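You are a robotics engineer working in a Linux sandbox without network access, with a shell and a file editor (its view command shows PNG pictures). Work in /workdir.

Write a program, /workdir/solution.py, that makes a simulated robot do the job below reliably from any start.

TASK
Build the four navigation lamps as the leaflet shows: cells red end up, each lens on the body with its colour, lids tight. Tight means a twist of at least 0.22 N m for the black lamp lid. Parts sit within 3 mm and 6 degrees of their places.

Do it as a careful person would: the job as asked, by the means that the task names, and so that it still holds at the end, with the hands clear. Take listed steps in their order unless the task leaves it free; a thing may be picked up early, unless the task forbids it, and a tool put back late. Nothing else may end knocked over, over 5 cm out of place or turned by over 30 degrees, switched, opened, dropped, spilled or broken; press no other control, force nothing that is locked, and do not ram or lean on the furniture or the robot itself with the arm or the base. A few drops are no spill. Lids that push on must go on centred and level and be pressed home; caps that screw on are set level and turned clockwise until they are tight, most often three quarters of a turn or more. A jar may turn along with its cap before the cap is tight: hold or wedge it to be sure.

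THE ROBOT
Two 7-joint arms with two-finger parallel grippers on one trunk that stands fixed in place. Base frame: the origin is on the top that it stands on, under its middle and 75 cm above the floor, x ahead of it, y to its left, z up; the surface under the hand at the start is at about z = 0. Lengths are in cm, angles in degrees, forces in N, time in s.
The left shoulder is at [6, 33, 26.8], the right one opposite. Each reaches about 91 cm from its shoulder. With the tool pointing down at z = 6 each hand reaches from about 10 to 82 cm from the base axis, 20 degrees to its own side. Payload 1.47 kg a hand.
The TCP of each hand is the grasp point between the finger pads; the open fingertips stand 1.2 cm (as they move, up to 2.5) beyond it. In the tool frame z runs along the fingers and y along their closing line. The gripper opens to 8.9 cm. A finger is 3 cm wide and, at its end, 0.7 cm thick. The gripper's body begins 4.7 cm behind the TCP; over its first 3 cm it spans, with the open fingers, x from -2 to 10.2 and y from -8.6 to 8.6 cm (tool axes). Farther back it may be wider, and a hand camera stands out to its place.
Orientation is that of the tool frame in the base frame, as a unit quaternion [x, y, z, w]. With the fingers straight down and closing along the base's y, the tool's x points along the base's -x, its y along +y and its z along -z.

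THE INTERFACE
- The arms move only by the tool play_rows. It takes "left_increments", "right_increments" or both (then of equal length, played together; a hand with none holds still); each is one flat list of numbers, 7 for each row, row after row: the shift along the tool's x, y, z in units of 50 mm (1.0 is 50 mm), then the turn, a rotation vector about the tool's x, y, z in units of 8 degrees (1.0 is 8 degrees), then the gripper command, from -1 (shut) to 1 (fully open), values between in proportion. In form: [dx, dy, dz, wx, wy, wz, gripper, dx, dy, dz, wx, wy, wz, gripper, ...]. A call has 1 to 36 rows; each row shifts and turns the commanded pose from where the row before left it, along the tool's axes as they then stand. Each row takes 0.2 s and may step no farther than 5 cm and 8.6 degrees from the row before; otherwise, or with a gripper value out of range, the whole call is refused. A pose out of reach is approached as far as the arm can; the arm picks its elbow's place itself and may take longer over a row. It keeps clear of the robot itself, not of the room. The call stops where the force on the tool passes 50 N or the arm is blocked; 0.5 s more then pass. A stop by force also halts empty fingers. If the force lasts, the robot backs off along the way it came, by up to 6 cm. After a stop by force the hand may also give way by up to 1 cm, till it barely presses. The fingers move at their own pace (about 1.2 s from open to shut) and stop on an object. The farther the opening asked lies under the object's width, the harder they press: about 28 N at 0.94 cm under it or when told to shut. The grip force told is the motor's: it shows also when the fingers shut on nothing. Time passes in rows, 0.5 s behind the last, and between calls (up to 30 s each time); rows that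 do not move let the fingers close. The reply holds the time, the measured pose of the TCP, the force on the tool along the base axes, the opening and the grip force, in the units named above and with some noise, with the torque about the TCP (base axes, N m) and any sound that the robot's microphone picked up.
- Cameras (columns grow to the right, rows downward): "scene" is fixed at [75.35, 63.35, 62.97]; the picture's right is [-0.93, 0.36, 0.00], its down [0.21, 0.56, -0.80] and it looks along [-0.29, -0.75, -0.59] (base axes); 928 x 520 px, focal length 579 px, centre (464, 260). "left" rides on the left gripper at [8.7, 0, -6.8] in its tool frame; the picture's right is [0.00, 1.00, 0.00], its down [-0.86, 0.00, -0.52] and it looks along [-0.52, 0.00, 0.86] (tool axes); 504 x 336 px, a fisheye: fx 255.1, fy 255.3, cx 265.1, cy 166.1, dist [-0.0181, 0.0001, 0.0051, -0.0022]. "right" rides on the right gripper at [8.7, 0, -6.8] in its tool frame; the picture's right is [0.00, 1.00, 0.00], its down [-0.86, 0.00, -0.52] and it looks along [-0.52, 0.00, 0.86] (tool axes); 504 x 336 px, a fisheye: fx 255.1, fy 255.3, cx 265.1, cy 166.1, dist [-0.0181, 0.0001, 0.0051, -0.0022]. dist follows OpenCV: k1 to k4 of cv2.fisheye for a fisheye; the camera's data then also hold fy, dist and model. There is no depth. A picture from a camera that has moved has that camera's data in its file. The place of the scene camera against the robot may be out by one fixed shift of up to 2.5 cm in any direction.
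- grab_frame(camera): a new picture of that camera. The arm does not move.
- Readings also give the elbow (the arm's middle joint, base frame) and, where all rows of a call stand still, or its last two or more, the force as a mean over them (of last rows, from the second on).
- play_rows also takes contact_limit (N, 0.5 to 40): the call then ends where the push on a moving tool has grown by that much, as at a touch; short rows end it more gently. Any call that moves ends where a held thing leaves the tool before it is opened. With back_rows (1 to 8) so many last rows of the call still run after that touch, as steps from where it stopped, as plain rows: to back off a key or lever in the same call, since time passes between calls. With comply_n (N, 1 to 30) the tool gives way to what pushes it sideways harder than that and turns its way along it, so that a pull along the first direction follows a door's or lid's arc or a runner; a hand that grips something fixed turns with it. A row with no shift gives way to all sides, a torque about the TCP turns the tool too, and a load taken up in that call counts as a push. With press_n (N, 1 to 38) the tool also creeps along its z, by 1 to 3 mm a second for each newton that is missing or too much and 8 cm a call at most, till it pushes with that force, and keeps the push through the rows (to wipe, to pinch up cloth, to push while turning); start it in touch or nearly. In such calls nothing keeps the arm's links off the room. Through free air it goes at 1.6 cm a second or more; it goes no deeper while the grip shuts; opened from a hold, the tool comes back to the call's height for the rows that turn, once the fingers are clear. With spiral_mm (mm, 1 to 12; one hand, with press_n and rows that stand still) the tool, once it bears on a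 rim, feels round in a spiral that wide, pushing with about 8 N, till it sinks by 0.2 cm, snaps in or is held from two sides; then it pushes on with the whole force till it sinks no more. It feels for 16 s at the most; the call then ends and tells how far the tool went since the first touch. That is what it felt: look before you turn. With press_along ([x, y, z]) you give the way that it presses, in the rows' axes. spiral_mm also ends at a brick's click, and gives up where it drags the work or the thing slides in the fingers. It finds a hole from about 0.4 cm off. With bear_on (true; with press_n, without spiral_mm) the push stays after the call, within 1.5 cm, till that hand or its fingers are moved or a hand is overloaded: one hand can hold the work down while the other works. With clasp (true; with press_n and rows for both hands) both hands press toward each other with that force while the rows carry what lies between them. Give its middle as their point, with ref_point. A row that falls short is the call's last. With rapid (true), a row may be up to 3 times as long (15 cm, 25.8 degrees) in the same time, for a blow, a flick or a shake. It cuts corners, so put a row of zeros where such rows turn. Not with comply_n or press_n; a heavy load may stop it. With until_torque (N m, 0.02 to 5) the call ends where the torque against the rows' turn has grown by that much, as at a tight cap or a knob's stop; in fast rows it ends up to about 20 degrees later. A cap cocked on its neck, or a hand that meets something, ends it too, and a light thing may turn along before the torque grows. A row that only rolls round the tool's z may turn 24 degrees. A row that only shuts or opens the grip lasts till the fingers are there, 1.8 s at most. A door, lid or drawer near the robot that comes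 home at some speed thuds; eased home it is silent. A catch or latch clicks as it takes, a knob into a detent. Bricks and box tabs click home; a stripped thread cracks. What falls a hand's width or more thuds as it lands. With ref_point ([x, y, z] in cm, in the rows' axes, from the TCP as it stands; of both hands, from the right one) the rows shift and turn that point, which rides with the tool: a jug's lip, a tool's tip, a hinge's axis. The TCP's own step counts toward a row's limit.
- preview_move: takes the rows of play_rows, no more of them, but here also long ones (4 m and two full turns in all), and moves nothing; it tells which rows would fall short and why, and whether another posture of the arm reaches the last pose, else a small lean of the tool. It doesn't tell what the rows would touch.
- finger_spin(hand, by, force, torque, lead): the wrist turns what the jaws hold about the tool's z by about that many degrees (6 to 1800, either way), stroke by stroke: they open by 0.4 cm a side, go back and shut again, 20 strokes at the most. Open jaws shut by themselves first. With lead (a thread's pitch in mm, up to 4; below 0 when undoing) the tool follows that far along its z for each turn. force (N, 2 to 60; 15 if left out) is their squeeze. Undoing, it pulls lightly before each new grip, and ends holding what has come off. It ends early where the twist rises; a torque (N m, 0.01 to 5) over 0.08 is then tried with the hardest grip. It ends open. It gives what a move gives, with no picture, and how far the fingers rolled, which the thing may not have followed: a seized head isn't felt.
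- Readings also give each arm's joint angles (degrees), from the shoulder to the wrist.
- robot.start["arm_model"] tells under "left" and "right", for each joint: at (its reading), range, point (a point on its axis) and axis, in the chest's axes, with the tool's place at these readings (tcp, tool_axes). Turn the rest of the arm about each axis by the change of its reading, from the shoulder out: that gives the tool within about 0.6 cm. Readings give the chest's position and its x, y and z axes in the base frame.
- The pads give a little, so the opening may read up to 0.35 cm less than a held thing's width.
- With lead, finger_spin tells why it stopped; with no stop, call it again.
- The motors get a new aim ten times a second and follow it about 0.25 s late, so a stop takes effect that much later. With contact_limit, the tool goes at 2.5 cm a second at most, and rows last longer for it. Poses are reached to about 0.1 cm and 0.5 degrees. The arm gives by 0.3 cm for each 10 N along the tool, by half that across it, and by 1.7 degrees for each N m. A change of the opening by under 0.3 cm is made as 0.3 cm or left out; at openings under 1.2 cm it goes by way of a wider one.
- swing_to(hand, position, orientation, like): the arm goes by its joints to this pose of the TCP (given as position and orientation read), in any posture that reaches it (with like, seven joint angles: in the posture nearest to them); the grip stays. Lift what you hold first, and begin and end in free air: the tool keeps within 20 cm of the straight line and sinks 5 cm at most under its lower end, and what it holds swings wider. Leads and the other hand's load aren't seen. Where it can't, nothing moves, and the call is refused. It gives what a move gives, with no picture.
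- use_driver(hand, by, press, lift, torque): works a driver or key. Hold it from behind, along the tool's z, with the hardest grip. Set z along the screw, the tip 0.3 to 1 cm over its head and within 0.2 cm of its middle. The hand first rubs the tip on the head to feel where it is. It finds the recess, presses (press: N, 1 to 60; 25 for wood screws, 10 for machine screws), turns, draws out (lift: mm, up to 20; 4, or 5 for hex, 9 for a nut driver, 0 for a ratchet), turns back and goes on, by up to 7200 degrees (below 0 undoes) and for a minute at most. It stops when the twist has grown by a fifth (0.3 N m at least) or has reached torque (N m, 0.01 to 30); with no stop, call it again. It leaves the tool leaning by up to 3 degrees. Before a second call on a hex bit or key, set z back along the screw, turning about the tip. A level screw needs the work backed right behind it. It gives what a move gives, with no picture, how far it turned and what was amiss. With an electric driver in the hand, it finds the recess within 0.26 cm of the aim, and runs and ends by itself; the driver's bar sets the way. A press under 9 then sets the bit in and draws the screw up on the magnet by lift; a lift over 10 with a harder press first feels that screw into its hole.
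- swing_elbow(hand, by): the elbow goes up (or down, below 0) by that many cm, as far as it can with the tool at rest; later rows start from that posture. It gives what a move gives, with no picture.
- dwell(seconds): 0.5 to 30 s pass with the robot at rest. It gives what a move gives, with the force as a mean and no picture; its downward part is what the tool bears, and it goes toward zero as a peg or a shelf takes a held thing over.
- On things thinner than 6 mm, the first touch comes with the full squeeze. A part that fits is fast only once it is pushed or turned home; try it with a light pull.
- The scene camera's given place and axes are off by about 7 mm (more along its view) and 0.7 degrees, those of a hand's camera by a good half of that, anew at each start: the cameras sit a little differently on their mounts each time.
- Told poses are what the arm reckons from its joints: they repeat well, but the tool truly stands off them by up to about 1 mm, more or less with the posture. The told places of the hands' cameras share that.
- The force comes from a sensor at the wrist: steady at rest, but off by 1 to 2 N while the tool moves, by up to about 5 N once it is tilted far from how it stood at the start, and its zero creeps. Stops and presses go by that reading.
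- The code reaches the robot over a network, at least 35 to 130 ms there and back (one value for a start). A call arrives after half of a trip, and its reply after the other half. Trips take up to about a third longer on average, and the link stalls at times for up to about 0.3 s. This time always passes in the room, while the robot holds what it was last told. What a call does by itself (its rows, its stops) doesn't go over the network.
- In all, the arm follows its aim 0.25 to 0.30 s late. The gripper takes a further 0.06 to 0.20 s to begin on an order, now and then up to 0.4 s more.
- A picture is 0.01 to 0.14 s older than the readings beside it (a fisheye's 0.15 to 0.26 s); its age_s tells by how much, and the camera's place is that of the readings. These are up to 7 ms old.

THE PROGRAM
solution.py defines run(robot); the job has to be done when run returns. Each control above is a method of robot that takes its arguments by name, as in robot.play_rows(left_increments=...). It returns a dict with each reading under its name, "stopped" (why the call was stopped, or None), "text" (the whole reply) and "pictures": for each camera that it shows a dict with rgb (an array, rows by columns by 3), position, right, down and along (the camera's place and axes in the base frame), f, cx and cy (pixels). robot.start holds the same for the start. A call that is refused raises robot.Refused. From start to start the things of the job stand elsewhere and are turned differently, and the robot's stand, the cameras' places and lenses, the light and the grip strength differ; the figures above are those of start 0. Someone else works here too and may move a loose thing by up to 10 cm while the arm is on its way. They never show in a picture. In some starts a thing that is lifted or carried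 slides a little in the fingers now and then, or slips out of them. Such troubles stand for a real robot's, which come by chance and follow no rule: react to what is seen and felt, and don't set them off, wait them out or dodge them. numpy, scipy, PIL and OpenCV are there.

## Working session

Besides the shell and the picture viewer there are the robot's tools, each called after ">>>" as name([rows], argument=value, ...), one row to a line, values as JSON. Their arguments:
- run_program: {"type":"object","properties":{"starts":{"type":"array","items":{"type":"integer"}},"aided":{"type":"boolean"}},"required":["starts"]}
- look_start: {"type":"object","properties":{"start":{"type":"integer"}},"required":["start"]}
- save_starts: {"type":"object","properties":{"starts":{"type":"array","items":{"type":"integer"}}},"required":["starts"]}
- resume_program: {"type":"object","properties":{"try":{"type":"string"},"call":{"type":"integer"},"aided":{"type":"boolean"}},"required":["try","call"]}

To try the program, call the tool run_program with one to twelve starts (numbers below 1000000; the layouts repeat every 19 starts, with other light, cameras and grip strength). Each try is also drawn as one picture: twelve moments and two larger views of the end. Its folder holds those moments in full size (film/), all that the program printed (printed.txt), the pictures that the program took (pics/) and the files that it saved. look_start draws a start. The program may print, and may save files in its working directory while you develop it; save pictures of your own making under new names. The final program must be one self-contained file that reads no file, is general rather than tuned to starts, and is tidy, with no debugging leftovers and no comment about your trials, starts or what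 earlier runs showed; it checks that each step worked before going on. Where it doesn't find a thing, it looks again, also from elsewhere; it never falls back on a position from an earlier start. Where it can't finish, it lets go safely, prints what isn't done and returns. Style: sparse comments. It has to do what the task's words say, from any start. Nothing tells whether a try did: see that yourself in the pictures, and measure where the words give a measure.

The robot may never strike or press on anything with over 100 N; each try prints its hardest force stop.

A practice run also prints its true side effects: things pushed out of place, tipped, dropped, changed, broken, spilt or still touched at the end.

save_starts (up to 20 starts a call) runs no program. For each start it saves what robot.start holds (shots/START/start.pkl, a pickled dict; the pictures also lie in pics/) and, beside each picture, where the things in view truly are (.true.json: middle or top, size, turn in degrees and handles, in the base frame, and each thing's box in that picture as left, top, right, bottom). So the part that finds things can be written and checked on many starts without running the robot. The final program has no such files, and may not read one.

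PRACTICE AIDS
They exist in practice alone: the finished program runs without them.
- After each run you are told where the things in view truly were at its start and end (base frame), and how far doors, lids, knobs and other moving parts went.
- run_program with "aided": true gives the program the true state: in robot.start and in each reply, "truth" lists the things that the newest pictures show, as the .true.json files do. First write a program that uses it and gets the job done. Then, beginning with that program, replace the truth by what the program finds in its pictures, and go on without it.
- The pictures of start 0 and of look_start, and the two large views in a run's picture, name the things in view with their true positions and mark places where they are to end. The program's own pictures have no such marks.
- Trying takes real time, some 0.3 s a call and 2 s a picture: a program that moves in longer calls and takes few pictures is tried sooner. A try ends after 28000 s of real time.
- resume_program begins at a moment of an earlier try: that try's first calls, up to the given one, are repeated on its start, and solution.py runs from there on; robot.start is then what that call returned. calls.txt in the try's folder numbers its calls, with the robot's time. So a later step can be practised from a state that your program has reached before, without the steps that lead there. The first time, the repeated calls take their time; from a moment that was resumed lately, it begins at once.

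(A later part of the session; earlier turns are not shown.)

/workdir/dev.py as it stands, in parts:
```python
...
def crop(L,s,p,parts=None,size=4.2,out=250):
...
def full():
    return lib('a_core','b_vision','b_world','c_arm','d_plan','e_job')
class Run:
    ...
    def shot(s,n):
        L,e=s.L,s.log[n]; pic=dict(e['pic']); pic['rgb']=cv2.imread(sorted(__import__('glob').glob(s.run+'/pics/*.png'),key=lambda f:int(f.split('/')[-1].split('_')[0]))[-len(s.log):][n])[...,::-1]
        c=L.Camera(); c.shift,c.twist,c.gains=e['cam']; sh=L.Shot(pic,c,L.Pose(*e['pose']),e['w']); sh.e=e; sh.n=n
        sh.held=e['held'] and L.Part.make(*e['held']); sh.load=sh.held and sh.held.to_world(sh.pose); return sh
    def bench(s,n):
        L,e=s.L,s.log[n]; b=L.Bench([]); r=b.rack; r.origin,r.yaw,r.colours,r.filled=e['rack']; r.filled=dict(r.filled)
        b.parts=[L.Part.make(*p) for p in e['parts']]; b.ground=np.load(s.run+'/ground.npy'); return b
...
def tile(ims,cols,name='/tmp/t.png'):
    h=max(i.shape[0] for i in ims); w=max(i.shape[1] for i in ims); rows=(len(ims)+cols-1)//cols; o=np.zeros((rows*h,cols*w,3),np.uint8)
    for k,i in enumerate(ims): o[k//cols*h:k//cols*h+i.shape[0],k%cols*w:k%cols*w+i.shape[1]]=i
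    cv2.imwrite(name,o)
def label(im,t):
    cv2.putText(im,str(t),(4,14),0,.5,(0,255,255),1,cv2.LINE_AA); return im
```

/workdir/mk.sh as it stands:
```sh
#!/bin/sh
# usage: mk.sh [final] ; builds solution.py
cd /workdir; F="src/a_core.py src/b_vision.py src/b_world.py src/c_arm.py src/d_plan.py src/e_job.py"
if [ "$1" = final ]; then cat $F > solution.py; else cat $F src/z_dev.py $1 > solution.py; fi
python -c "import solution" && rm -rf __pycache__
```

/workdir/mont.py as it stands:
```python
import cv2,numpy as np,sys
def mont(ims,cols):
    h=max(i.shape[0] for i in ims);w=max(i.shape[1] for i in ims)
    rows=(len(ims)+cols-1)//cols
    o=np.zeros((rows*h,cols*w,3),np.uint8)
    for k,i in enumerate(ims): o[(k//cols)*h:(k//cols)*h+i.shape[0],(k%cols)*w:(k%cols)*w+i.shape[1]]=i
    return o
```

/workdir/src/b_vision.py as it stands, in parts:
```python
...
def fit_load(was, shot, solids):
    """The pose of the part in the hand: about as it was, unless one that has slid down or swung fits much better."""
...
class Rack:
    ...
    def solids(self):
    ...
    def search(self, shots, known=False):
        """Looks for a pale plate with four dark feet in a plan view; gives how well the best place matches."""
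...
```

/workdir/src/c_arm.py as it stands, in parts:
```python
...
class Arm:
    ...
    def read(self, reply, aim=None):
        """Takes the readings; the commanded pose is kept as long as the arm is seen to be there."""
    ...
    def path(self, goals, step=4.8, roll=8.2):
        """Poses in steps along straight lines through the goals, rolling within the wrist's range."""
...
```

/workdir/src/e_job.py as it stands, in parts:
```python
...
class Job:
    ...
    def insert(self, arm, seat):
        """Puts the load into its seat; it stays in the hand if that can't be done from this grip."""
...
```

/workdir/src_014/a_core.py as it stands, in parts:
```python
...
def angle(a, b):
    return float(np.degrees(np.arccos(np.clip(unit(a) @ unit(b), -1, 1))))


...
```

```bash
cd /workdir && cat src/b_vision.py
```

```text
# ---------------------------------------------------------------- pictures

class Camera:
    """What is learnt about one hand camera: the error of its mount and its colour cast."""

    def __init__(self):
        self.shift, self.twist, self.gains = np.zeros(3), np.eye(3), np.ones(3, np.float32)


class Shot:
    """One fisheye picture, with the pose and opening of the hand that took it."""

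    def __init__(self, picture, camera, pose, opening):
        self.camera, self.pose, self.boxes = camera, pose, finger_boxes(opening)
        self.raw = np.asarray(picture["rgb"], np.float32)
        self.told = np.array(picture["position"], float)
        u, _, vt = np.linalg.svd(np.column_stack([picture["right"], picture["down"], picture["along"]]))
        self.told_axes = u @ vt
        self.focal = np.array([picture["f"], picture["fy"]])
        self.middle = np.array([picture["cx"], picture["cy"]])
        self.dist = np.r_[np.asarray(picture["dist"], float)[::-1], 1.0]
        self.maps = self.gains = self.load = None

    @property
    def eye(self):
        return self.told + self.told_axes @ self.camera.shift

    @property
    def axes(self):
        return self.told_axes @ self.camera.twist

    def project(self, points):
        q = (points - self.eye) @ self.axes
        r = np.hypot(q[..., 0], q[..., 1]) + 1e-12
        t = np.minimum(np.arctan2(r, q[..., 2]), 1.5)
        return q[..., :2] * (t * np.polyval(self.dist, t * t) / r)[..., None] * self.focal + self.middle

    def ray(self, pixels):
        m = (np.asarray(pixels, float) - self.middle) / self.focal
        d = np.linalg.norm(m, axis=-1, keepdims=True) + 1e-12
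        t = d
        for _ in range(4):
            t = d / np.polyval(self.dist, t * t)
        return np.concatenate([m / d * np.sin(t), np.cos(t)], -1) @ self.axes.T

    def on_level(self, pixel, z):
        d = self.ray(pixel)
        return self.eye + d * (z - self.eye[2]) / min(d[2], -1e-3)

    def sees(self, points, solids=(), margin=0.1):
        uv = self.project(points)
        rows, cols = self.raw.shape[:2]
        ok = (uv[:, 0] > 4) & (uv[:, 0] < cols - 5) & (uv[:, 1] > 4) & (uv[:, 1] < rows - 20)
        ok &= np.linalg.norm((uv - self.middle) / self.focal, axis=1) < 0.98
        rest = np.flatnonzero(ok & (uv[:, 1] > 0.55 * rows))
        if len(rest):
            start = (points[rest] - self.pose[0]) @ self.pose[1]
            way = (self.eye - self.pose[0]) @ self.pose[1] - start + 1e-9
            t = (self.boxes[:, :, None] + np.array([-1, 1])[:, None, None] * (0.1, -0.03, 0.1) - start) / way
            ok[rest] = ~(np.maximum(t.min(1).max(-1), 0.02) < t.max(1).min(-1)).any(0)
        for solid in solids:
            if ok.any():
                ok &= ~solid.hides(points, self.eye, margin)
        return ok

    def sample(self, name, uv):
        flat = uv.reshape(-1, uv.shape[-2], 2).astype(np.float32)
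        image = self.map(name)
        out = cv2.remap(image, flat, None, cv2.INTER_LINEAR, borderMode=cv2.BORDER_REPLICATE)
        return out.reshape(uv.shape[:-1] + image.shape[2:])

    def map(self, name):
        if self.gains is not self.camera.gains:
            self.gains = self.camera.gains
            self.maps = colour_maps(np.minimum(self.raw * self.gains, 255 * self.gains.min()))
        return self.maps[name]

    def plan_view(self, names, grid):
        """Maps sampled at a grid of points, NaN where these are out of view."""
        seen = self.sees(grid.reshape(-1, 3), [self.load] if self.load else ()).reshape(grid.shape[:2])
        uv = self.project(grid)
        return [np.where(seen, self.sample(name, uv), np.nan) for name in names]


def colour_maps(rgb):
    """The picture, and for each colour of the scene how well each pixel matches it (0 to 1)."""
    soft = cv2.GaussianBlur(rgb, (0, 0), 0.7)
    r, g, b = (soft[..., i] + 8 for i in range(3))
    warm, cool = np.log(r / g), np.log(b / g)
    table = 1 - ramp(np.hypot(warm + 0.23, cool - 0.08), 0.08, 0.14)
    value = soft.max(2)
    level = value / (np.percentile(value[table > 0.5], 65) if table.sum() > 500 else 130.0)
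    grey = 1 - ramp(np.hypot(warm - 0.03, cool + 0.06), 0.10, 0.18)
    red = ramp(warm, 0.4, 0.7) * ramp(cool + warm * 0.5, -0.4, -0.1)
    blue = ramp(cool, 0.16, 0.34) * (1 - ramp(warm, 0.3, 0.6))
    maps = dict(
        rgb=rgb, value=rgb.max(2), pale=rgb.min(2), red=red, blue=blue, table=table * ramp(level, 0.2, 0.35),
        green=ramp(-warm, 0.1, 0.4) * ramp(-cool, 0.06, 0.22),
        yellow=ramp(-cool - 0.7 * warm, 0.45, 0.75) * ramp(warm, -0.1, 0.1),
        white=grey * ramp(level, 0.5, 0.8),
        black=np.maximum(grey * (1 - ramp(level, 0.75, 1.0)), 1 - ramp(level, 0.26, 0.4)),
        wood=(1 - ramp(np.hypot(warm - 0.2, (cool + 0.4) * 0.6), 0.09, 0.15)) * ramp(level, 0.35, 0.5),
        led=ramp(-cool, 0.12, 0.35) * ramp(level, 0.5, 0.7) * (1 - ramp(warm, 0.3, 0.5)),
        cell=np.maximum(np.maximum(red, blue), ramp(warm + 2 * np.minimum(cool, 0.1), 0.12, 0.3) * ramp(warm, 0.03, 0.12)))
    return {name: np.ascontiguousarray(m, np.float32) for name, m in maps.items()}


# ---------------------------------------------------------------- outline fitting

def rim(centre, axis, radius, count):
    """Points, tangents and outward directions of a circle."""
    out = radials(axis, count)
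    return np.stack([centre + radius * out, np.cross(axis, out), out])


def flanks(solid, eye, count):
    """The same for the two straight sides of a cylinder's silhouette."""
    d = eye - solid.centre
    d = d - (d @ solid.axis) * solid.axis
    reach = np.linalg.norm(d)
    if reach < 1.3 * solid.radius:
        return np.zeros((3, 0, 3))
    c, side = solid.radius / reach, np.cross(solid.axis, d / reach)
    out = np.repeat([c * d / reach + s * np.sqrt(1 - c * c) * side for s in (-1, 1)], count, axis=0)
    along = np.tile(np.linspace(-0.4, 0.4, count), 2)[:, None] * solid.height * solid.axis
    return np.stack([solid.centre + along + solid.radius * out, np.broadcast_to(solid.axis, out.shape), out])


def facing(line, eye):
    return (line[2] * unit(eye - line[0])).sum(1)


def silhouette(solid, eye, count=28):
    lines = [flanks(solid, eye, int(np.clip(solid.height / solid.radius * count / 7, 2, count / 2)))]
    for end, sign in ((solid.top, 1), (solid.foot, -1)):
        line = rim(end, solid.axis, solid.radius, count)
        lines.append(line[:, (facing(line, eye) > 0) != (sign * solid.axis @ (eye - end) > 0)])
    return np.concatenate(lines, 1)


def outline(part, eye):
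    """The silhouette of a part and the edges that show within it."""
    count = 24 if part.kind == "cell" else 48
    lines = [silhouette(part, eye, count)]
    sign = 1 if part.axis @ (eye - part.centre) > 0 else -1
    end = part.top if sign > 0 else part.foot
    if sign * part.axis @ unit(eye - end) > 0.25:
        line = rim(end, part.axis, part.radius, count)
        if part.kind in ("ring", "lens"):
            lines.append(line[:, facing(line, eye) > 0])
        if sign > 0 or part.kind != "cell":
            lines += [rim(end + sign * rise * part.axis, part.axis, r, count if r > 1 else 12) for r, rise in part.shape.marks]
    if part.kind == "cell":
        line = rim(part.foot + CELL_RED_FROM * part.axis, part.axis, part.radius, count)
        lines.append(line[:, facing(line, eye) > 0.2])
    return np.concatenate(lines, 1)


def normals(shot, line):
    """Pixels of an outline, their outward normals, and how far each moves outward per cm of shift."""
    uv = shot.project(line[0])
    slope = (shot.project(line[0][None] + 0.01 * np.eye(3)[:, None]) - uv) / 0.01
    t = np.einsum("knc,nk->nc", slope, line[1])
    n = unit(np.column_stack([t[:, 1], -t[:, 0]]))
    gain = np.einsum("knc,nc->nk", slope, n)
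    flip = np.where((gain * line[2]).sum(1) < 0, -1, 1)[:, None]
    return uv, n * flip, gain * flip


def find_edges(shot, line, name, sign, reach, least):
    """Searches across an outline for edges; gives the points, gains, offsets (px) and which were found."""
    if not line.shape[1]:
        return line[0], line[0], np.zeros(0), np.zeros(0, bool)
    uv, n, gain = normals(shot, line)
    steps = np.arange(-reach - 2.5, reach + 2.51, 0.5)
    profile = shot.sample(name, uv[:, None] + steps[:, None] * n[:, None])
    slope = 2 * gaussian_filter1d(profile, 1.4, axis=1, order=1, mode="nearest")
    slope = np.linalg.norm(slope, axis=2) if slope.ndim == 3 else slope * sign
    peak = (slope[:, 1:-1] >= slope[:, :-2]) & (slope[:, 1:-1] > slope[:, 2:]) & (np.abs(steps[1:-1]) <= reach)
    worth = np.where(peak, slope[:, 1:-1], 0) / (1 + (steps[1:-1] / reach) ** 2)
    i, k = np.arange(len(uv)), 1 + worth.argmax(1)
    a, b, c = slope[i, k - 1], slope[i, k], slope[i, k + 1]
    offset = steps[k] + 0.25 * np.clip((a - c) / np.minimum(a - 2 * b + c, -1e-6), -1, 1)
    return line[0], gain, offset, peak[i, k - 1] & (b > least)


def robust_step(rows, offsets, scale, prior, pull):
    """Least squares with outliers weighted down; prior holds the inverse spread of each unknown."""
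    step = np.zeros(rows.shape[1])
    for spread in (4 * scale, 2 * scale, scale, scale):
        w = 1 / (1 + ((offsets - rows @ step) / spread) ** 2) / max(1.0, 2 * scale) ** 2
        step = np.linalg.solve(rows.T @ (rows * w[:, None]) + np.diag(prior ** 2),
                               rows.T @ (w * offsets) + prior ** 2 * pull)
    return step


def solids_for(shot, solids, part):
    """Those solids that may hide the part in this picture."""
    way = unit(part.centre - shot.eye)
    near = []
    for solid in list(solids) + ([shot.load] if shot.load else []):
        d = solid.centre - shot.eye
        if np.linalg.norm(d - (d @ way) * way) < np.hypot(solid.radius, solid.height / 2) + 3.6:
            near.append(solid)
    return near


def visible(part, shot, line, solids):
    seen = shot.sees(line[0], solids)
    if part.kind == "cell" and abs(part.axis[2]) > 0.8:
        seen &= line[0, :, 2] > HOLDER_TOP + 0.2
    return seen


def paint(part):
    return {"cell": "cell", "lid": "black"}.get(part.kind, part.colour)


def fit_part(start, shots, solids, coarse=(), fine=(2.0, 1.5, 1.5), shift=1.0, tilt=20.0, frame=np.eye(3), pivot=None):
    """Refines a pose on the part's colour (coarse reaches, px), then on all its edges (fine reaches).

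    shift and tilt tell how far off the given pose may be, along the frame's axes and about them at the pivot.
    Gives the part and the share of its edges that agree.
    """
    prior = 1 / np.r_[np.ones(3) * shift, np.ones(3) * np.radians(tilt)]
    pivot = start.centre if pivot is None else pivot
    near = [solids_for(shot, solids, start) for shot in shots]
    part, change, found = start, np.zeros(6), 0.0
    for stage, reach in enumerate(tuple(coarse) + tuple(fine)):
        rough = stage < len(coarse)
        search = (paint(part), -1, reach, 0.06) if rough else ("rgb", 0, reach, 4.0)
        rows, offsets, total = [np.zeros((0, 6))], [np.zeros(0)], 0
        for shot, hiding in zip(shots, near):
            line = silhouette(part, shot.eye) if rough else outline(part, shot.eye)
            points, gain, offset, ok = find_edges(shot, line[:, visible(part, shot, line, hiding)], *search)
            lever = points - pivot - frame @ change[:3]
            rows.append(np.hstack([gain @ frame, np.cross(lever, gain) @ frame])[ok])
            offsets.append(offset[ok])
            total += len(ok)
        rows, offsets = np.concatenate(rows), np.concatenate(offsets)
        if len(offsets) < 8:
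            return part, 0.0
        step = robust_step(rows, offsets, max(0.35, reach / 4), prior, -change)
        change = change + step
        spin = cv2.Rodrigues(frame @ change[3:])[0]
        part = start.moved(pivot + frame @ change[:3] + spin @ (start.centre - pivot), spin @ start.axis)
        found = np.sum(np.abs(offsets - rows @ step) < 0.7) / total
    return part, float(found)


def locate(guess, shots, solids):
    """The pose that fits best near a rough guess, and the share of its edges that agree."""
    flat = guess.kind in ("ring", "lid")
    rough = fit_part(guess, shots, solids, (9, 6, 4, 3), (), 2.0, 0.5 if flat else 30.0)[0]
    fits = [fit_part(rough, shots, solids, fine=(3.0, 2.0, 1.5))]
    if flat and 0.25 < fits[0][1] < 0.8:
        fits += [fit_part(rough.moved(rough.centre, rough.axis + 0.33 * way), shots, solids, fine=(3.0, 2.0, 1.5))
                 for way in radials(rough.axis, 5)]
    return max(fits, key=lambda fit: fit[1])


def fit_load(was, shot, solids):
    """The pose of the part in the hand: about as it was, unless one that has slid down or swung fits much better."""
    at, axes = shot.pose
    closing = unit(axes[:, 1] * (1, 1, 0))
    frame = np.column_stack([np.cross(closing, UP), closing, UP])
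    pinch = at + (fingertip(2 * was.radius) - was.shape.bite / 2) * axes[:, 2]

    def edges(part):
        return max(visible(part, shot, outline(part, shot.eye), ()).sum(), 1)

    def fits(drops, swings, shift, tilt):
        for drop, swing in itertools.product(drops, swings):
            spin = turn(closing, swing)
            guess = was.moved(pinch + spin @ (was.centre - pinch) - drop * UP, spin @ was.axis)
            part, agree = fit_part(guess, [shot], solids, (), (3.0, 2.0, 1.5, 1.5), shift, tilt, frame, pinch)
            yield part, agree * min(edges(part) / edges(was), 1) - angle(part.axis, was.axis) / 200

    drops = np.arange(0, was.shape.bite, 0.22)
    now, agree = next(fits([0], [0], (0.02, 0.06, 0.03), (0.6, 0.3, 0.01)))
    for enough, margin, *freedom in ((0.85, 0.1, drops, [0], (0.02, 0.06, 0.3), (0.6, 2.0, 0.01)),
                                     (0.6, 0.2, drops[::2], (0, -12, 12, -25, 25), (0.4, 0.06, 0.3), (1.0, 10.0, 1.0))):
        if agree < enough:
            other, better = max(fits(*freedom), key=lambda fit: fit[1])
            if better > agree + margin:
                now, agree = other, better
    return now


def contrast(part, shot, solids):
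    """How much more the part's colour shows just inside its silhouette than outside; None if hidden."""
    line = silhouette(part, shot.eye, 16)
    seen = visible(part, shot, line, solids)
    if seen.mean() < 0.4:
        return None
    uv, n, _ = normals(shot, line[:, seen])
    depth = np.clip(0.26 * shot.focal[0] / np.linalg.norm(part.centre - shot.eye), 1.8, 5.0)
    inside, outside = shot.sample(paint(part), np.stack([uv - depth * n, uv + depth * n]))
    score = float(np.mean(inside - 0.6 * outside))
    view = unit(shot.eye - part.centre)
    if part.kind == "cell":
        near = unit(np.cross(part.axis, np.cross(view, part.axis))) * part.radius
        spots = shot.project(part.foot + near + np.outer([2.2, 2.9, 4.1, 4.5], part.axis))[None]
        ends = (shot.sample("blue", spots) - shot.sample("red", spots))[0] * (1, 1, -1, -1)
        score += 0.5 * (float(np.mean(ends if abs(part.axis @ view) < 0.95 else
                                      ends[2:] if part.axis @ view > 0 else ends[:2])) - 0.8)
    elif part.kind == "ring" and abs(part.axis @ view) > 0.5:
        face = part.top if part.axis @ view > 0 else part.foot
        leds = ramp(shot.sample("led", shot.project(rim(face, part.axis, 1.25, 40)[0])[None]).mean(), 0.05, 0.3)
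        score += 0.4 * (leds - 0.6) * np.sign(part.axis @ view)
    return score


def likeness(part, shots, solids):
    """The mean contrast over the pictures that show the part, and their number."""
    scores = [s for s in (contrast(part, shot, solids_for(shot, solids, part)) for shot in shots) if s is not None]
    return (float(np.mean(scores)) if scores else 0.0), len(scores)


# ---------------------------------------------------------------- the rack

class Rack:
    """The plate with the four lamp bodies, and the parts that sit in them."""
    SPOTS = np.array([[-6.0, -5.0, 0], [-6.0, 5.0, 0], [6.0, -5.0, 0], [6.0, 5.0, 0]])
    WELL, TOP, POST = 1.18, 5.6, 11.0

    def __init__(self):
        self.origin, self.yaw = np.zeros(3), 0.0
        self.colours = [None] * 4
        self.filled = {}

    def spot(self, lamp, side=0):
        return self.origin + turn(UP, self.yaw) @ (self.SPOTS[lamp] + (side * self.WELL, 0, 0))

    def corners(self, margin=0.0):
        return self.origin + (np.sign(self.SPOTS) * np.add((11.5, 10.2, 0), margin)) @ turn(UP, self.yaw).T

    def seated(self, seat, colour=None):
        kind, lamp, side = seat
        shape = SHAPES[kind]
        return Part.make(kind, colour or self.filled[seat], self.spot(lamp, side) + (shape.seat + shape.height / 2) * UP)

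    def solids(self):
        out = []
        for lamp in range(4):
            spot = self.spot(lamp)
            out.append(column(spot, 2.55, spot[2] + 1.7, spot[2] + 5.2))
            out.append(column(spot, 2.15, spot[2] + 5.2, spot[2] + self.TOP))
            out.append(column(spot, 0.25, spot[2] + self.TOP, spot[2] + self.POST))
        return out + [self.seated(seat) for seat in self.filled]

    def around(self, seat):
        """The solids that may hide the part in that seat: not those that it covers."""
        spot = self.spot(seat[1])
        return [s for s in self.solids() if seat[0] == "cell" or s.radius < 0.5 or np.linalg.norm((s.centre - spot)[:2]) > 2]

    def outline(self, shot):
        """Visible edges of the bodies, each with its outward direction toward the brighter side."""
        eye, solids, lines = shot.eye, self.solids(), []
        for lamp in range(4):
            spot = self.spot(lamp)
            foot = rim(spot + 1.17 * UP, UP, 2.97, 36)
            shoulder = rim(spot + 5.12 * UP, UP, 2.57, 36)
            low, high = rim(spot + 2.9 * UP, UP, 2.6, 30), rim(spot + 3.52 * UP, UP, 2.57, 30)
            low[2] *= -1
            own = [foot[:, facing(foot, eye) > 0], shoulder[:, facing(shoulder, eye) < -0.05],
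                   flanks(column(spot, 2.57, spot[2] + 3.7, spot[2] + 5.1), eye, 4),
                   low[:, facing(low, eye) < -0.35], high[:, facing(high, eye) > 0.35]]
            own += [rim(self.spot(lamp, side) + self.TOP * UP, UP, 0.725, 20) for side in (-1, 1)
                    if ("cell", lamp, side) not in self.filled]
            line = np.concatenate(own, 1)
            body = solids[3 * lamp:3 * lamp + 2]
            others = solids[:3 * lamp] + solids[3 * lamp + 2:] + ([shot.load] if shot.load else [])
            seen = shot.sees(line[0], solids_for(shot, others, body[0]), 0.08)
            lines.append(line[:, seen & ~body[0].hides(line[0], eye, -0.05) & ~body[1].hides(line[0], eye, -0.05)])
        return np.concatenate(lines, 1)

    def fit(self, shots, reaches=(4, 2.5, 1.5, 1.5), calibrate=False):
        """Fits its place, and on request the camera's mount; gives the share of edges that agree."""
        camera, loose = shots[0].camera, 1.0 if calibrate else 1e4
        prior = np.r_[0.3, 0.3, 1.0 if calibrate else 8.0, 3.0, np.full(3, 2.0 * loose), np.full(3, 80.0 * loose)]
        found = 0.0
        for reach in reaches:
            rows, offsets, total = [], [], 0
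            for shot in shots:
                points, gain, offset, ok = find_edges(shot, self.outline(shot), "value", 1, reach, 2.5)
                rows.append(np.column_stack([gain, np.cross(points - self.origin, gain)[:, 2], -gain @ shot.told_axes,
                                             -np.cross(points - shot.eye, gain) @ shot.told_axes])[ok])
                offsets.append(offset[ok])
                total += len(ok)
            rows, offsets = np.concatenate(rows), np.concatenate(offsets)
            if len(offsets) < 30:
                return 0.0
            pull = np.r_[0, 0, -self.origin[2], 0, -camera.shift, -Rotation.from_matrix(camera.twist).as_rotvec()]
            step = robust_step(rows, offsets, max(0.3, reach / 5), prior, pull * np.r_[[1] * 4, [calibrate] * 6])
            self.origin, self.yaw = self.origin + step[:3], self.yaw + np.degrees(step[3])
            if calibrate:
                camera.shift = camera.shift + step[4:7]
                camera.twist = Rotation.from_rotvec(step[7:]).as_matrix() @ camera.twist
            found = np.sum(np.abs(offsets - rows @ step) < 0.7) / total
        return float(found)

    def search(self, shots, known=False):
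        """Looks for a pale plate with four dark feet in a plan view; gives how well the best place matches."""
        grid = GRID[::2, ::2] + 1.2 * UP
        views = np.array([shot.plan_view(["pale"], grid)[0] for shot in shots])
        seen = ~np.isnan(views).all(0)
        pale = np.nan_to_num(views).max(0)
        pale = np.where(seen, pale, np.median(pale[seen])).astype(np.float32)
        x, y = np.meshgrid(*[np.arange(-34, 35) * 0.5] * 2, indexing="ij")
        best = (-1.0, None, None)
        for yaw in range(0, 180, 3):
            c, s, _ = heading(yaw)
            u, v = np.abs(c * x + s * y), np.abs(c * y - s * x)
            plate = (u < 11.3) & (v < 10.0)
            model = np.where(np.hypot(u - 6, v - 5) < 2.9, -2.0, np.where(plate, 1.0, -0.3))
            used = (u < 12.8) & (v < 11.5)
            model = ((model - model[used].mean()) * used).astype(np.float32)
            match = cv2.filter2D(pale, -1, model)
            mean = cv2.filter2D(pale, -1, (used / used.sum()).astype(np.float32))
            power = cv2.filter2D(pale * pale, -1, used.astype(np.float32)) - used.sum() * mean ** 2
            match /= np.sqrt((np.maximum(power, 0) + used.sum() * 200.0) * (model ** 2).sum())
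            i, j = np.unravel_index(match.argmax(), match.shape)
            if match[i, j] > best[0]:
                best = (float(match[i, j]), grid[i, j] * (1, 1, 0), yaw)
        self.origin = best[1]
        self.yaw = self.yaw + (best[2] - self.yaw + 90) % 180 - 90 if known else float(best[2])
        return best[0]

    def balance(self, shots):
        """Sets the camera's colour gains so that the plate is grey."""
        spots = np.array([(x, y, PLATE_TOP) for x in np.linspace(-10, 10, 15) for y in np.linspace(-8, 8, 13)
                          if np.hypot(abs(x) - 6, abs(y) - 5) > 3.8]) @ turn(UP, self.yaw).T + self.origin
        pixels = []
        for shot in shots:
            uv = np.round(shot.project(spots[shot.sees(spots, self.solids(), 0.6)])).astype(int)
            pixels.append(shot.raw[uv[:, 1], uv[:, 0]] + 1)
        pixels = np.concatenate(pixels)
        shots[0].camera.gains = np.median(pixels[:, 1:2] / pixels, axis=0).astype(np.float32)

    def read_colours(self, shots):
        votes = np.zeros((4, 4))
        for lamp, shot in itertools.product(range(4), shots):
            band = rim(self.spot(lamp) + 3.2 * UP, UP, 2.6, 40)
            points = band[0][(facing(band, shot.eye) > 0.35) & shot.sees(band[0], self.solids(), 0.0)]
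            if len(points):
                votes[lamp] += [shot.sample(c, shot.project(points)[None]).sum() for c in COLOURS]
        votes /= votes.sum(1, keepdims=True) + 1e-6
        order = max(itertools.permutations(range(4)), key=lambda p: votes[range(4), p].sum())
        self.colours = [COLOURS[i] for i in order]
```

```bash
cd /workdir && cat pos_t.py ev.py hold_t.py; ls runs | tail -30; python pos_t.py 017 | head -40
```

```text
from dev import *
import re,glob,sys
L=full(); D,M=pickle.load(open('runs/016_start1/ik.pkl','rb'))
np.set_printoptions(precision=0,suppress=True,linewidth=150)
KK={s[0]:L.Linkage(M[s],(0,110)) for s in M}
def pts(K,q):
    spin,shift=np.eye(3),np.zeros(3); P=[]
    for p,a,c in zip(K.points,K.axes,q-K.zero):
        p,a=shift+spin@p,spin@a; P.append(p); r=L.turn(a,c); spin,shift=r@spin,p+r@(shift-p)
    return np.array(P+[shift+spin@K.tcp])+(0,0,26.8)
for run in sorted(glob.glob('runs/%s_start*'%sys.argv[1])):
    o={'l':[],'r':[]}
    for l in open(run+'/notes.txt'):
        m=re.search(r'#(\d+) ([lr]) t.*J (\[[^\]]*\])',l)
        if m and int(m[1])>6:
            q=np.array(eval(m[3]),float); K=KK[m[2]]; P=pts(K,q); d=P[5]-P[1]; az=np.degrees(np.arctan2(d[1],d[0])); sg=1 if m[2]=='r' else -1
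            o[m[2]].append((q[0],q[0]-sg*az,K.lay_out(q)[1],P[3][2],abs(P[3][1])))
    print(run[8:].ljust(9),'  '.join('%s j1 %4.0f..%3.0f rel %4.0f..%3.0f lean %3.0f..%3.0f z%3.0f y%3.0f'%(k,*np.ravel(np.c_[np.min(v,0),np.max(v,0)])[[0,1,2,3,4,5,6,9]]) for k,v in o.items()))
import sys,re
for run in sys.argv[1:]:
    L=open('runs/%s/notes.txt'%run).read().split('\n'); fill=''; pushes=0; out=[]; hard=''
    for i,l in enumerate(L):
        t=l.strip()
        if t.startswith('>fill'): fill=t[7:-1]; pushes=0
        tag=None
        if t.startswith('<check_hold True'): tag='SLID '+re.sub(r'.*?\] (\d\.\d\d)\) best .*\] (\d\.\d\d)\) n \d+ (held.*) filled.*',r'\1>\2 \3',L[i+1].strip())
        elif t.startswith('>push_home'):
            pushes+=1
            if pushes>1: tag='push%d'%pushes
        elif re.match(r'>(search_near|search_all|find_rack|mark_obs|set_down|lose)',t): tag=t[:70]
        elif t.startswith(('REFUSED','preview','Traceback','<take False','<screw False','<work_in False')): tag=t[:90]
        elif 'left the tool' in t or 'thud' in t or 'blocked' in t or 'crack' in t or 'passed' in t: tag=t[:50]+' .. '+t[t.find(']',t.find('J ['))+1:][:110]
        m=re.search(r'hardest[^\']*',t)
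        if m and m.group(0)!=hard: hard=m.group(0); tag=(tag or t[:50])+' '+hard
        if tag: out.append('%4d %-12s %s'%(i+1,fill,tag))
    print('==',run); print('\n'.join(out))
import sys,glob; from dev import *
L=full(); np.set_printoptions(precision=2,suppress=True,linewidth=150); E={}
for run in sorted(glob.glob('runs/%s_start*'%sys.argv[1])):
    R=Run(L,run); g=R.log
    for n in range(3,len(g)):
        if g[n]['held'] and g[n]['tag'] in ('line_up','set_down') and not g[n-1]['held']:
            s=R.shot(n); b=R.bench(n); was=s.load; s.load=None; now=L.fit_load(was,s,b.solids())
            T=[t for t in g[n]['truth'] if was.kind in t['name'] and 'board' not in t['name']]
            t=min(T,key=lambda t:np.linalg.norm(t['centre']-now.centre)) if T else None
            c=np.array(t['centre'])-(0,0,{'lid':.3,'cell':.05,'ring':.05}.get(was.kind,0)) if t else np.zeros(3)
            F=np.c_[s.pose.axes[:,0],s.pose.axes[:,1],L.UP]
            ok=np.linalg.norm(c-now.centre)<2
            if ok and abs(s.pose.axes[2,2])>.99: E.setdefault(was.kind,[]).append(np.r_[(was.centre-c)@F,(now.centre-c)@F])
            if np.linalg.norm(now.foot-was.foot)>.2 or L.angle(now.axis,was.axis)>2.5 or (ok and np.linalg.norm(c-now.centre)>.28):
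                print(run[14:],n,was.kind,'moved',(now.centre-was.centre)@F,'%.0f'%L.angle(now.axis,was.axis),'true',(c-was.centre)@F if ok else None,t and t['tilt'])
for k,v in E.items(): v=np.array(v); v=v[abs(v[:,2]-np.median(v[:,2]))<.25]; print(k,len(v),'mean',v.mean(0),'sd',v.std(0))
011_start5
012_start102
012_start103
012_start16
012_start2
013_start100
013_start105
013_start106
013_start108
013_start115
013_start118
014_start0
014_start1
014_start2
015_start0
016_start1
017_start10
017_start11
017_start12
017_start13
017_start16
017_start3
017_start4
017_start5
017_start6
017_start7
017_start8
017_start9
018_start10
019_start10
_start10  l j1  -53.. 40 rel  -45.. 29 lean -19.. 40 z 41 y 38  r j1   -5..161 rel  -23..153 lean -52.. 24 z 38 y 52
_start11  l j1  -57.. 59 rel  -61.. 40 lean -22.. 34 z 42 y 43  r j1   -4.. 38 rel  -28.. 24 lean -16..  9 z 46 y 35
_start12  l j1  -47.. 52 rel  -39.. 40 lean -15.. 33 z 39 y 43  r j1   -5.. 50 rel  -25.. 49 lean -23.. 11 z 42 y 41
_start13  l j1  -62.. 52 rel  -63.. 35 lean -30.. 44 z 43 y 45  r j1   -4.. 76 rel  -25.. 42 lean -17..  9 z 42 y 39
_start16  l j1  -40.. 52 rel  -43.. 23 lean -11.. 37 z 38 y 37  r j1   -4.. 73 rel  -18.. 49 lean -27.. 11 z 42 y 45
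_start3   l j1  -53.. 47 rel  -58.. 40 lean -17.. 34 z 43 y 43  r j1   -5.. 55 rel  -26.. 25 lean -21..  5 z 41 y 38
_start4   l j1  -51.. 45 rel  -62.. 40 lean -15.. 37 z 39 y 43  r j1   -5.. 60 rel  -23.. 30 lean -18..  6 z 42 y 37
_start5   l j1  -44.. 49 rel  -49.. 32 lean -13.. 36 z 37 y 38  r j1   -2.. 41 rel  -26.. 28 lean -35..  5 z 36 y 36
_start6   l j1  -68.. 47 rel  -56.. 24 lean -29.. 35 z 43 y 38  r j1   -2.. 39 rel  -31.. 28 lean -32..  8 z 40 y 40
_start7   l j1  -33.. 54 rel  -44.. 42 lean -16.. 36 z 36 y 39  r j1   -5.. 62 rel  -28.. 26 lean -22.. 16 z 41 y 37
_start8   l j1  -59.. 41 rel  -69.. 26 lean -22.. 38 z 38 y 40  r j1   -6.. 47 rel  -21.. 37 lean -29.. 19 z 40 y 38
_start9   l j1  -63.. 46 rel  -51.. 30 lean -25.. 35 z 40 y 40  r j1   -6.. 57 rel  -27.. 28 lean -17..  9 z 41 y 38
```

```bash
cd /workdir && grep -n -E "SWING|^ *#[0-9]+ r t" runs/017_start10/notes.txt | python -c "
import sys,re
prev=None
for l in sys.stdin:
    m=re.search(r'J (\[[^\]]*\])',l)
    if m:
        q=eval(m[1])
        if prev is None or abs(q[0]-prev[0])>14: print(re.sub(r'err.*J','J',l.strip())[:150])
        prev=q
    else: print(l.strip())
" | head -70
```

```text
1:#0 r t0 P[37.61, -10.62, 31.88] y-0 l0 J [53, -18, -15, 119, -4, 78, -140]
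5: #2 r t12 P[38.06, -41.96, 25.89] y180 l0 J [0, -29, -13, 138, -6, 70, -9]
7: #4 r t15 P[33.99, -31.99, 25.86] y-110 l10 J [20, -46, -20, 148, -6, 70, -62]
9: #6 r t20 P[54.04, -42.0, 24.9] y100 l10 J [-3, 0, -3, 114, -10, 62, 77]
14:SWING [ 12.2   14.25 -12.27 101.89   3.52  54.35  -1.13]
15: #11 r t26 P[63.98, -32.06, 23.0] y180 l10 J [12, 14, -12, 102, 3, 54, -1]
22: #18 r t39 P[55.93, 7.98, 15.45] y110 l0 J [36, 38, 4, 74, -3, 66, 111]
28: #24 r t49 P[55.95, 7.97, 15.5] y-30 l0 J [14, 44, 38, 73, -27, 71, -95]
32:SWING [ 19.14  42.43  30.63  73.71 -21.59  69.53 -98.74]
34:SWING [  35.37   38.78    5.81   74.36   -4.01   67.07 -107.91]
35: #28 r t52 P[56.01, 8.0, 16.6] y-30 l0 J [36, 38, 4, 72, -3, 69, -108]
36: #29 r t58 P[39.91, -43.02, 26.04] y163 l0 J [5, -25, -18, 134, -8, 69, 7]
104:  #72 r t133 P[54.98, -16.47, 15.09] y-96 l0 J [26, 13, -7, 113, 2, 53, -67]
134: #88 r t155 P[40.22, -42.97, 25.98] y164 l0 J [13, -26, -25, 134, -11, 69, 10]
197:   #119 r t203 P[50.17, 14.84, 18.79] y-90 l0 J [51, 38, -5, 68, 3, 72, -44]
217:  #127 r t216 P[54.99, -21.45, 15.2] y-95 l0 J [29, 11, -17, 115, 4, 53, -75]
257:  #145 r t242 P[55.02, -26.44, 15.23] y-109 l0 J [24, 10, -17, 118, 3, 52, -65]
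337:  #181 r t293 P[69.14, -20.93, 14.96] y-157 l0 J [23, 39, -18, 75, 13, 66, -19]
376:  #199 r t321 P[68.58, -16.05, 15.15] y-120 l0 J [24, 40, -14, 73, 9, 67, -50]
378:  #201 r t324 P[68.62, -16.05, 7.13] y178 l50 J [51, 44, -32, 120, 15, -22, 20]
395:  #209 r t334 P[54.05, -36.12, 5.5] y-180 l51 J [25, 35, -35, 153, -18, -58, 22]
404:  #215 r t344 P[53.99, -36.18, 15.1] y-111 l0 J [109, -20, -108, 120, -23, 54, -55]
407:SWING [ 105.5   -26.13 -103.37  120.14  -30.36   57.27  -50.83]
409:SWING [101.64 -46.37 -91.92 117.92 -50.23  69.69 -37.62]
411:  #220 r t351 P[55.74, -36.15, 7.1] y180 l35 J [145, -58, -129, 74, -34, 101, 18]
422:  #226 r t359 P[53.98, -36.01, 15.16] y-112 l0 J [102, -38, -95, 118, -43, 65, -41]  ['hardest press of base, trunk or arm so far: 56 N', 'stops s
424:  #228 r t363 P[55.72, -36.09, 7.27] y179 l35 J [147, -56, -132, 74, -31, 100, 17]  ['hardest press of base, trunk or arm so far: 56 N', 'stops so
452:SWING [ 132.72  -44.88 -129.53  149.24   13.8   -61.36  -38.14]
454:SWING [ 120.46  -61.89 -113.74  147.55   20.68  -66.55  -60.94]
456:  #246 r t388 P[60.04, -34.15, 15.16] y-110 l0 J [146, -21, -144, 107, -14, 56, -60]  ['hardest press of base, trunk or arm so far: 56 N', 'stops 
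459:SWING [ 128.23  -30.23 -121.19  106.09  -29.61   60.41  -51.  ]
460:  #249 r t391 P[60.06, -34.12, 16.63] y-110 l0 J [125, -31, -116, 104, -31, 63, -50]  ['hardest press of base, trunk or arm so far: 56 N', 'stops 
461:SWING [ 118.32  -46.42 -102.97  104.16  -48.37   70.71  -39.76]
481:   #259 r t405 P[50.43, 0.25, 18.85] y-90 l0 J [158, -46, -101, 97, -47, 76, -23]  ['hardest press of base, trunk or arm so far: 56 N', 'stops so 
500: #266 r t419 P[39.95, -43.04, 26.07] y164 l0 J [56, -49, -54, 132, -38, 83, 35]  ['hardest press of base, trunk or arm so far: 56 N', 'stops so fa
624:SWING [ 42.98 -38.71 -47.63 133.31 -28.32  76.5   25.7 ]
625:  #324 r t500 P[40.04, -43.01, 26.03] y164 l0 J [40, -36, -45, 133, -26, 75, 23]  ['hardest press of base, trunk or arm so far: 56 N', 'stops so f
626:SWING [ 19.89 -28.47 -30.91 134.46 -14.91  70.81  13.31]
627:  #325 r t501 P[39.97, -43.02, 25.99] y164 l0 J [20, -28, -31, 134, -15, 71, 13]  ['hardest press of base, trunk or arm so far: 56 N', 'stops so f
628:SWING [ -5.1  -24.37  -9.98 134.87  -4.23  68.94   3.55]
629:  #326 r t503 P[40.0, -43.01, 25.98] y164 l0 J [-5, -24, -10, 134, -4, 68, 3]  ['hardest press of base, trunk or arm so far: 56 N', 'stops so far:
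630:  #327 r t506 P[49.13, -23.96, 15.06] y-110 l0 J [15, 0, -3, 130, 0, 49, -58]  ['hardest press of base, trunk or arm so far: 56 N', 'stops so far:
669: #344 r t530 P[40.15, -42.98, 25.9] y164 l0 J [0, -24, -14, 134, -6, 69, 5]  ['hardest press of base, trunk or arm so far: 56 N', 'stops so far: 1
852:SWING [  6.8    2.94 -23.03 146.49   2.16  30.62  -3.01]
854:SWING [ 32.23   4.09 -48.05 146.44   5.85  30.75  -5.73]
```

```bash
cd /workdir && ./mk.sh && python hold_t.py 017 && cat dev.py hv.py
```

```text
10 30 cell moved [-0.1   0.04 -0.7 ] 2 true [-0.07  0.05 -0.68] 2
12 109 lid moved [-0.    0.08 -0.4 ] 1 true None None
13 52 cell moved [0.22 0.04 0.32] 2 true [-0.01  0.13  0.13] 2
13 87 cell moved [-0.28 -0.01 -0.04] 12 true [-0.07  0.06 -0.04] 0
16 61 cell moved [-0.08  0.06 -0.7 ] 2 true [-0.17  0.13 -0.69] 3
6 49 cell moved [-0.02 -0.04  0.18] 1 true [ 0.04 -0.11  0.04] 2
6 111 lid moved [-0.14  0.07 -0.13] 1 true None None
6 127 lid moved [-0.18  0.05 -0.08] 1 true None None
7 51 cell moved [-0.03  0.07  0.19] 1 true [-0.06 -0.01  0.14] 0
8 136 lid moved [ 0.01 -0.04 -0.35] 2 true None None
cell 100 mean [ 0.02 -0.01 -0.02  0.01  0.02  0.03] sd [0.07 0.06 0.07 0.07 0.07 0.08]
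ring 39 mean [ 0.03 -0.01  0.05  0.02 -0.01  0.04] sd [0.06 0.05 0.05 0.06 0.08 0.05]
lens 32 mean [ 0.03 -0.01  0.04  0.03 -0.02  0.03] sd [0.06 0.05 0.07 0.06 0.08 0.07]
import numpy as np, cv2, pickle
from scipy.spatial.transform import Rotation as Rot
from mont import mont
class V:
    def __init__(s,pic,cal=np.zeros(6)):
        s.rgb=pic['rgb']; s.p0=np.array(pic['position'],float)
        R=np.c_[pic['right'],pic['down'],pic['along']]; u,_,vt=np.linalg.svd(R); s.R0=u@vt
        s.f=np.array([pic['f'],pic.get('fy',pic['f'])]); s.c=np.array([pic['cx'],pic['cy']]); s.k=pic.get('dist'); s.set(cal)
    def set(s,cal):
        s.p=s.p0+s.R0@cal[:3]; s.R=s.R0@Rot.from_rotvec(cal[3:6]).as_matrix()
    def proj(s,P):
        q=(P-s.p)@s.R
        if s.k is None: return q[...,:2]/q[...,2:]*s.f+s.c
        r=np.hypot(q[...,0],q[...,1])+1e-12; t=np.arctan2(r,q[...,2]); t2=t*t; k=s.k
        d=t*(1+t2*(k[0]+t2*(k[1]+t2*(k[2]+t2*k[3]))))
        return q[...,:2]*(d/r)[...,None]*s.f+s.c
    def ortho(s,x0,x1,y0,y1,z,res=20):
        X,Y=np.meshgrid(np.arange(x0,x1,1/res),np.arange(y0,y1,1/res),indexing='ij')
        uv=s.proj(np.stack([X,Y,np.full_like(X,z)],-1)).astype(np.float32)
        return cv2.remap(s.rgb,uv[...,0],uv[...,1],cv2.INTER_CUBIC)
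def load(run,cam=None):
    return [(t,c,r['pictures'][c]) for t,c,r in pickle.load(open(run+'/log.pkl','rb')) if cam in (None,c)]
from scipy.optimize import least_squares
from scipy.ndimage import gaussian_filter1d
def samp(img,uv):
    sh=uv.shape[:-1]; uv=uv.reshape(-1,1,2).astype(np.float32)
    from scipy.ndimage import map_coordinates
    return map_coordinates(img,[uv[:,0,1],uv[:,0,0]],order=1,mode='nearest').reshape(sh)
def edge(v,img,P,T,O,reach,sign):
    uv=v.proj(P); t=v.proj(P+.01*T)-uv; n=np.c_[t[:,1],-t[:,0]]; n/=np.linalg.norm(n,axis=1)[:,None]+1e-12
    n*=np.sign(((v.proj(P+.01*O)-uv)*n).sum(1))[:,None]
    s=np.arange(-reach-2,reach+2.01,.25)
    pr=samp(img,uv[:,None]+s[None,:,None]*n[:,None]); g=gaussian_filter1d(pr,2.5,axis=1,order=1)*4
    g=np.abs(g) if sign==0 else g*sign
    k=8+np.argmax(g[:,8:-8],1); i=np.arange(len(k))
    a,b,c=g[i,k-1],g[i,k],g[i,k+1]; ok=(b>a)&(b>c)
    d=s[k]+.25*np.clip(.5*(a-c)/(a-2*b+c-1e-9),-1,1)
    ok&=(uv[:,0]>30)&(uv[:,0]<498)&(uv[:,1]>4)&(uv[:,1]<210)
    return uv+d[:,None]*n,n,b*ok
def circ(c,r,n=24):
    a=np.arange(n)*2*np.pi/n; o=np.c_[np.cos(a),np.sin(a),0*a]
    return c+r*o,np.c_[-o[:,1],o[:,0],0*a],o
def lib(*files):
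    import types,sys
    m=types.ModuleType('L'); sys.modules['L']=m
    exec(compile(''.join(open('src/'+f+'.py').read() for f in files),'lib','exec'),m.__dict__); return m
def shots_from(L,run,cam,camera,tags=None,w=8.9):
    Rc=np.c_[[0,1,0],[-.8562,0,-.5168],[-.5168,0,.8562]]; o=[]
    for t,c,p in load(run,cam):
        if tags is None or t in tags:
            v=V(p); R=v.R0@Rc.T; s=L.Shot(p,camera,(v.p0-R@[8.65,0,-6.75],R),w); s.tag=t; o.append(s)
    return o
def survey(L,run):
    log=pickle.load(open(run+'/log.pkl','rb')); cams={'left':L.Camera(),'right':L.Camera()}; out={'left':[],'right':[]}
    for e in log:
        s=L.Shot(e['pic'],cams[e['side']],e['pose'],e['w']); s.tag=e['tag']; s.truth=e.get('truth'); out[e['side']].append(s)
    return out
def draw(L,s,parts=(),scale=1,col=(0,255,255)):
    im=cv2.resize(np.ascontiguousarray(s.raw[...,::-1]).astype(np.uint8),None,fx=scale,fy=scale,interpolation=cv2.INTER_CUBIC)
    for p in parts:
        ln=L.outline(p,s.eye)
        for u,v in (s.project(ln[0])+.5)*scale-.5:
            if 0<=u<im.shape[1] and 0<=v<im.shape[0]: im[int(round(v))%im.shape[0],int(round(u))%im.shape[1]]=col
    return im
def calibrated(L,run):
    S=survey(L,run); racks={}
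    for side,sh in S.items():
        r=L.Rack(); r.search([s for s in sh if s.tag=='survey']); R=[s for s in sh if s.tag=='rack']
        r.balance(R); r.fit(R+[sh[5]],(8,6,4,3,2,1.5,1.5),True); r.read_colours(R); racks[side]=r
    return S,racks
def crop(L,s,p,parts=None,size=4.2,out=250):
    c=s.project(p.centre); h=size*s.focal[0]/np.linalg.norm(p.centre-s.eye); k=out/(2*h)
    M=np.array([[k,0,out/2-k*c[0]],[0,k,out/2-k*c[1]]])
    im=cv2.warpAffine(np.ascontiguousarray(s.raw[...,::-1]).astype(np.uint8),M,(out,out),flags=cv2.INTER_CUBIC)
    im=(255*(im/255.)**.75).astype(np.uint8)
    for q in ([p] if parts is None else parts):
        for u in s.project(L.outline(q,s.eye)[0]):
            u=M@np.r_[u,1]; cv2.circle(im,(int(u[0]*8),int(u[1]*8)),6,(255,0,255) if q.colour!='red' else (0,255,0),-1,cv2.LINE_AA,3)
    return im
def cached(L,run):
    S=survey(L,run); c=pickle.load(open(run+'/cal.pkl','rb')); racks={}
    for k in S:
        C=S[k][0].camera; r=racks[k]=L.Rack(); C.shift,C.twist,C.gains,r.origin,r.yaw,r.colours=c[k]
    return S,racks
def full():
    return lib('a_core','b_vision','b_world','c_arm','d_plan','e_job')
class Run:
    def __init__(s,L,run):
        s.L,s.run=L,run if '/' in run else 'runs/'+run; s.log=pickle.load(open(s.run+'/log.pkl','rb'))
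    def shot(s,n):
        L,e=s.L,s.log[n]; pic=dict(e['pic']); pic['rgb']=cv2.imread(sorted(__import__('glob').glob(s.run+'/pics/*.png'),key=lambda f:int(f.split('/')[-1].split('_')[0]))[-len(s.log):][n])[...,::-1]
        c=L.Camera(); c.shift,c.twist,c.gains=e['cam']; sh=L.Shot(pic,c,L.Pose(*e['pose']),e['w']); sh.e=e; sh.n=n
        sh.held=e['held'] and L.Part.make(*e['held']); sh.load=sh.held and sh.held.to_world(sh.pose); return sh
    def bench(s,n):
        L,e=s.L,s.log[n]; b=L.Bench([]); r=b.rack; r.origin,r.yaw,r.colours,r.filled=e['rack']; r.filled=dict(r.filled)
        b.parts=[L.Part.make(*p) for p in e['parts']]; b.ground=np.load(s.run+'/ground.npy'); return b
    def img(s,n):
        return np.ascontiguousarray(s.shot(n).raw[...,::-1]).astype(np.uint8)
def tile(ims,cols,name='/tmp/t.png'):
    h=max(i.shape[0] for i in ims); w=max(i.shape[1] for i in ims); rows=(len(ims)+cols-1)//cols; o=np.zeros((rows*h,cols*w,3),np.uint8)
    for k,i in enumerate(ims): o[k//cols*h:k//cols*h+i.shape[0],k%cols*w:k%cols*w+i.shape[1]]=i
    cv2.imwrite(name,o)
def label(im,t):
    cv2.putText(im,str(t),(4,14),0,.5,(0,255,255),1,cv2.LINE_AA); return im
import sys; from dev import *
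L=full(); ims=[]
for a in sys.argv[1:]:
    run,n=a.split(':'); R=Run(L,run); s=R.shot(int(n)); p=s.load
    ims+= [label(crop(L,s,p,[],size=3.6,out=330),a),crop(L,s,p,size=3.6,out=330)]
tile(ims,4)
```

```bash
cd /workdir && cat > /tmp/q.py <<'E'
import sys,glob; sys.path.insert(0,'/workdir')
from dev import *
import itertools
L=full(); np.set_printoptions(precision=2,suppress=True,linewidth=150)
src=open('src/b_vision.py').read()
fn=src[src.index('def fit_load'):src.index('def contrast')].replace("            if better > agree + margin:","            print('   lvl',enough,'%.2f -> %.2f'%(agree,better),other.centre-was.centre,'%.0f'%angle(other.axis,was.axis))\n            if better > agree + margin:")
exec(fn,L.__dict__)
ims=[]
for run,n in (('017_start13',52),('017_start13',87),('017_start10',30),('017_start6',49),('017_start6',111),('017_start12',109)):
    R=Run(L,run); s=R.shot(n); b=R.bench(n); was=s.load; s.load=None; print(run,n); now=L.fit_load(was,s,b.solids())
    ims+=[label(crop(L,s,was,size=3.6,out=250),run[9:]+':%d'%n),crop(L,s,now,size=3.6,out=250)]
tile(ims,4)
E
python /tmp/q.py
```

```text
017_start13 52
   lvl 0.85 0.49 -> 0.53 [0.02 0.   0.08] 1
   lvl 0.6 0.49 -> 0.82 [0.03 0.22 0.32] 2
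017_start13 87
   lvl 0.85 0.42 -> 0.50 [ 0.01 -0.01 -0.16] 1
   lvl 0.6 0.42 -> 0.62 [-0.01 -0.43 -0.04] 12
017_start10 30
   lvl 0.85 0.27 -> 0.66 [-0.06 -0.08 -0.7 ] 2
017_start6 49
   lvl 0.85 0.46 -> 0.79 [-0.04 -0.02  0.18] 1
017_start6 111
   lvl 0.85 0.57 -> 0.61 [ 0.04 -0.    0.02] 1
   lvl 0.6 0.57 -> 0.79 [ 0.07 -0.14 -0.13] 1
017_start12 109
   lvl 0.85 0.18 -> 0.62 [ 0.04  0.07 -0.4 ] 1
```

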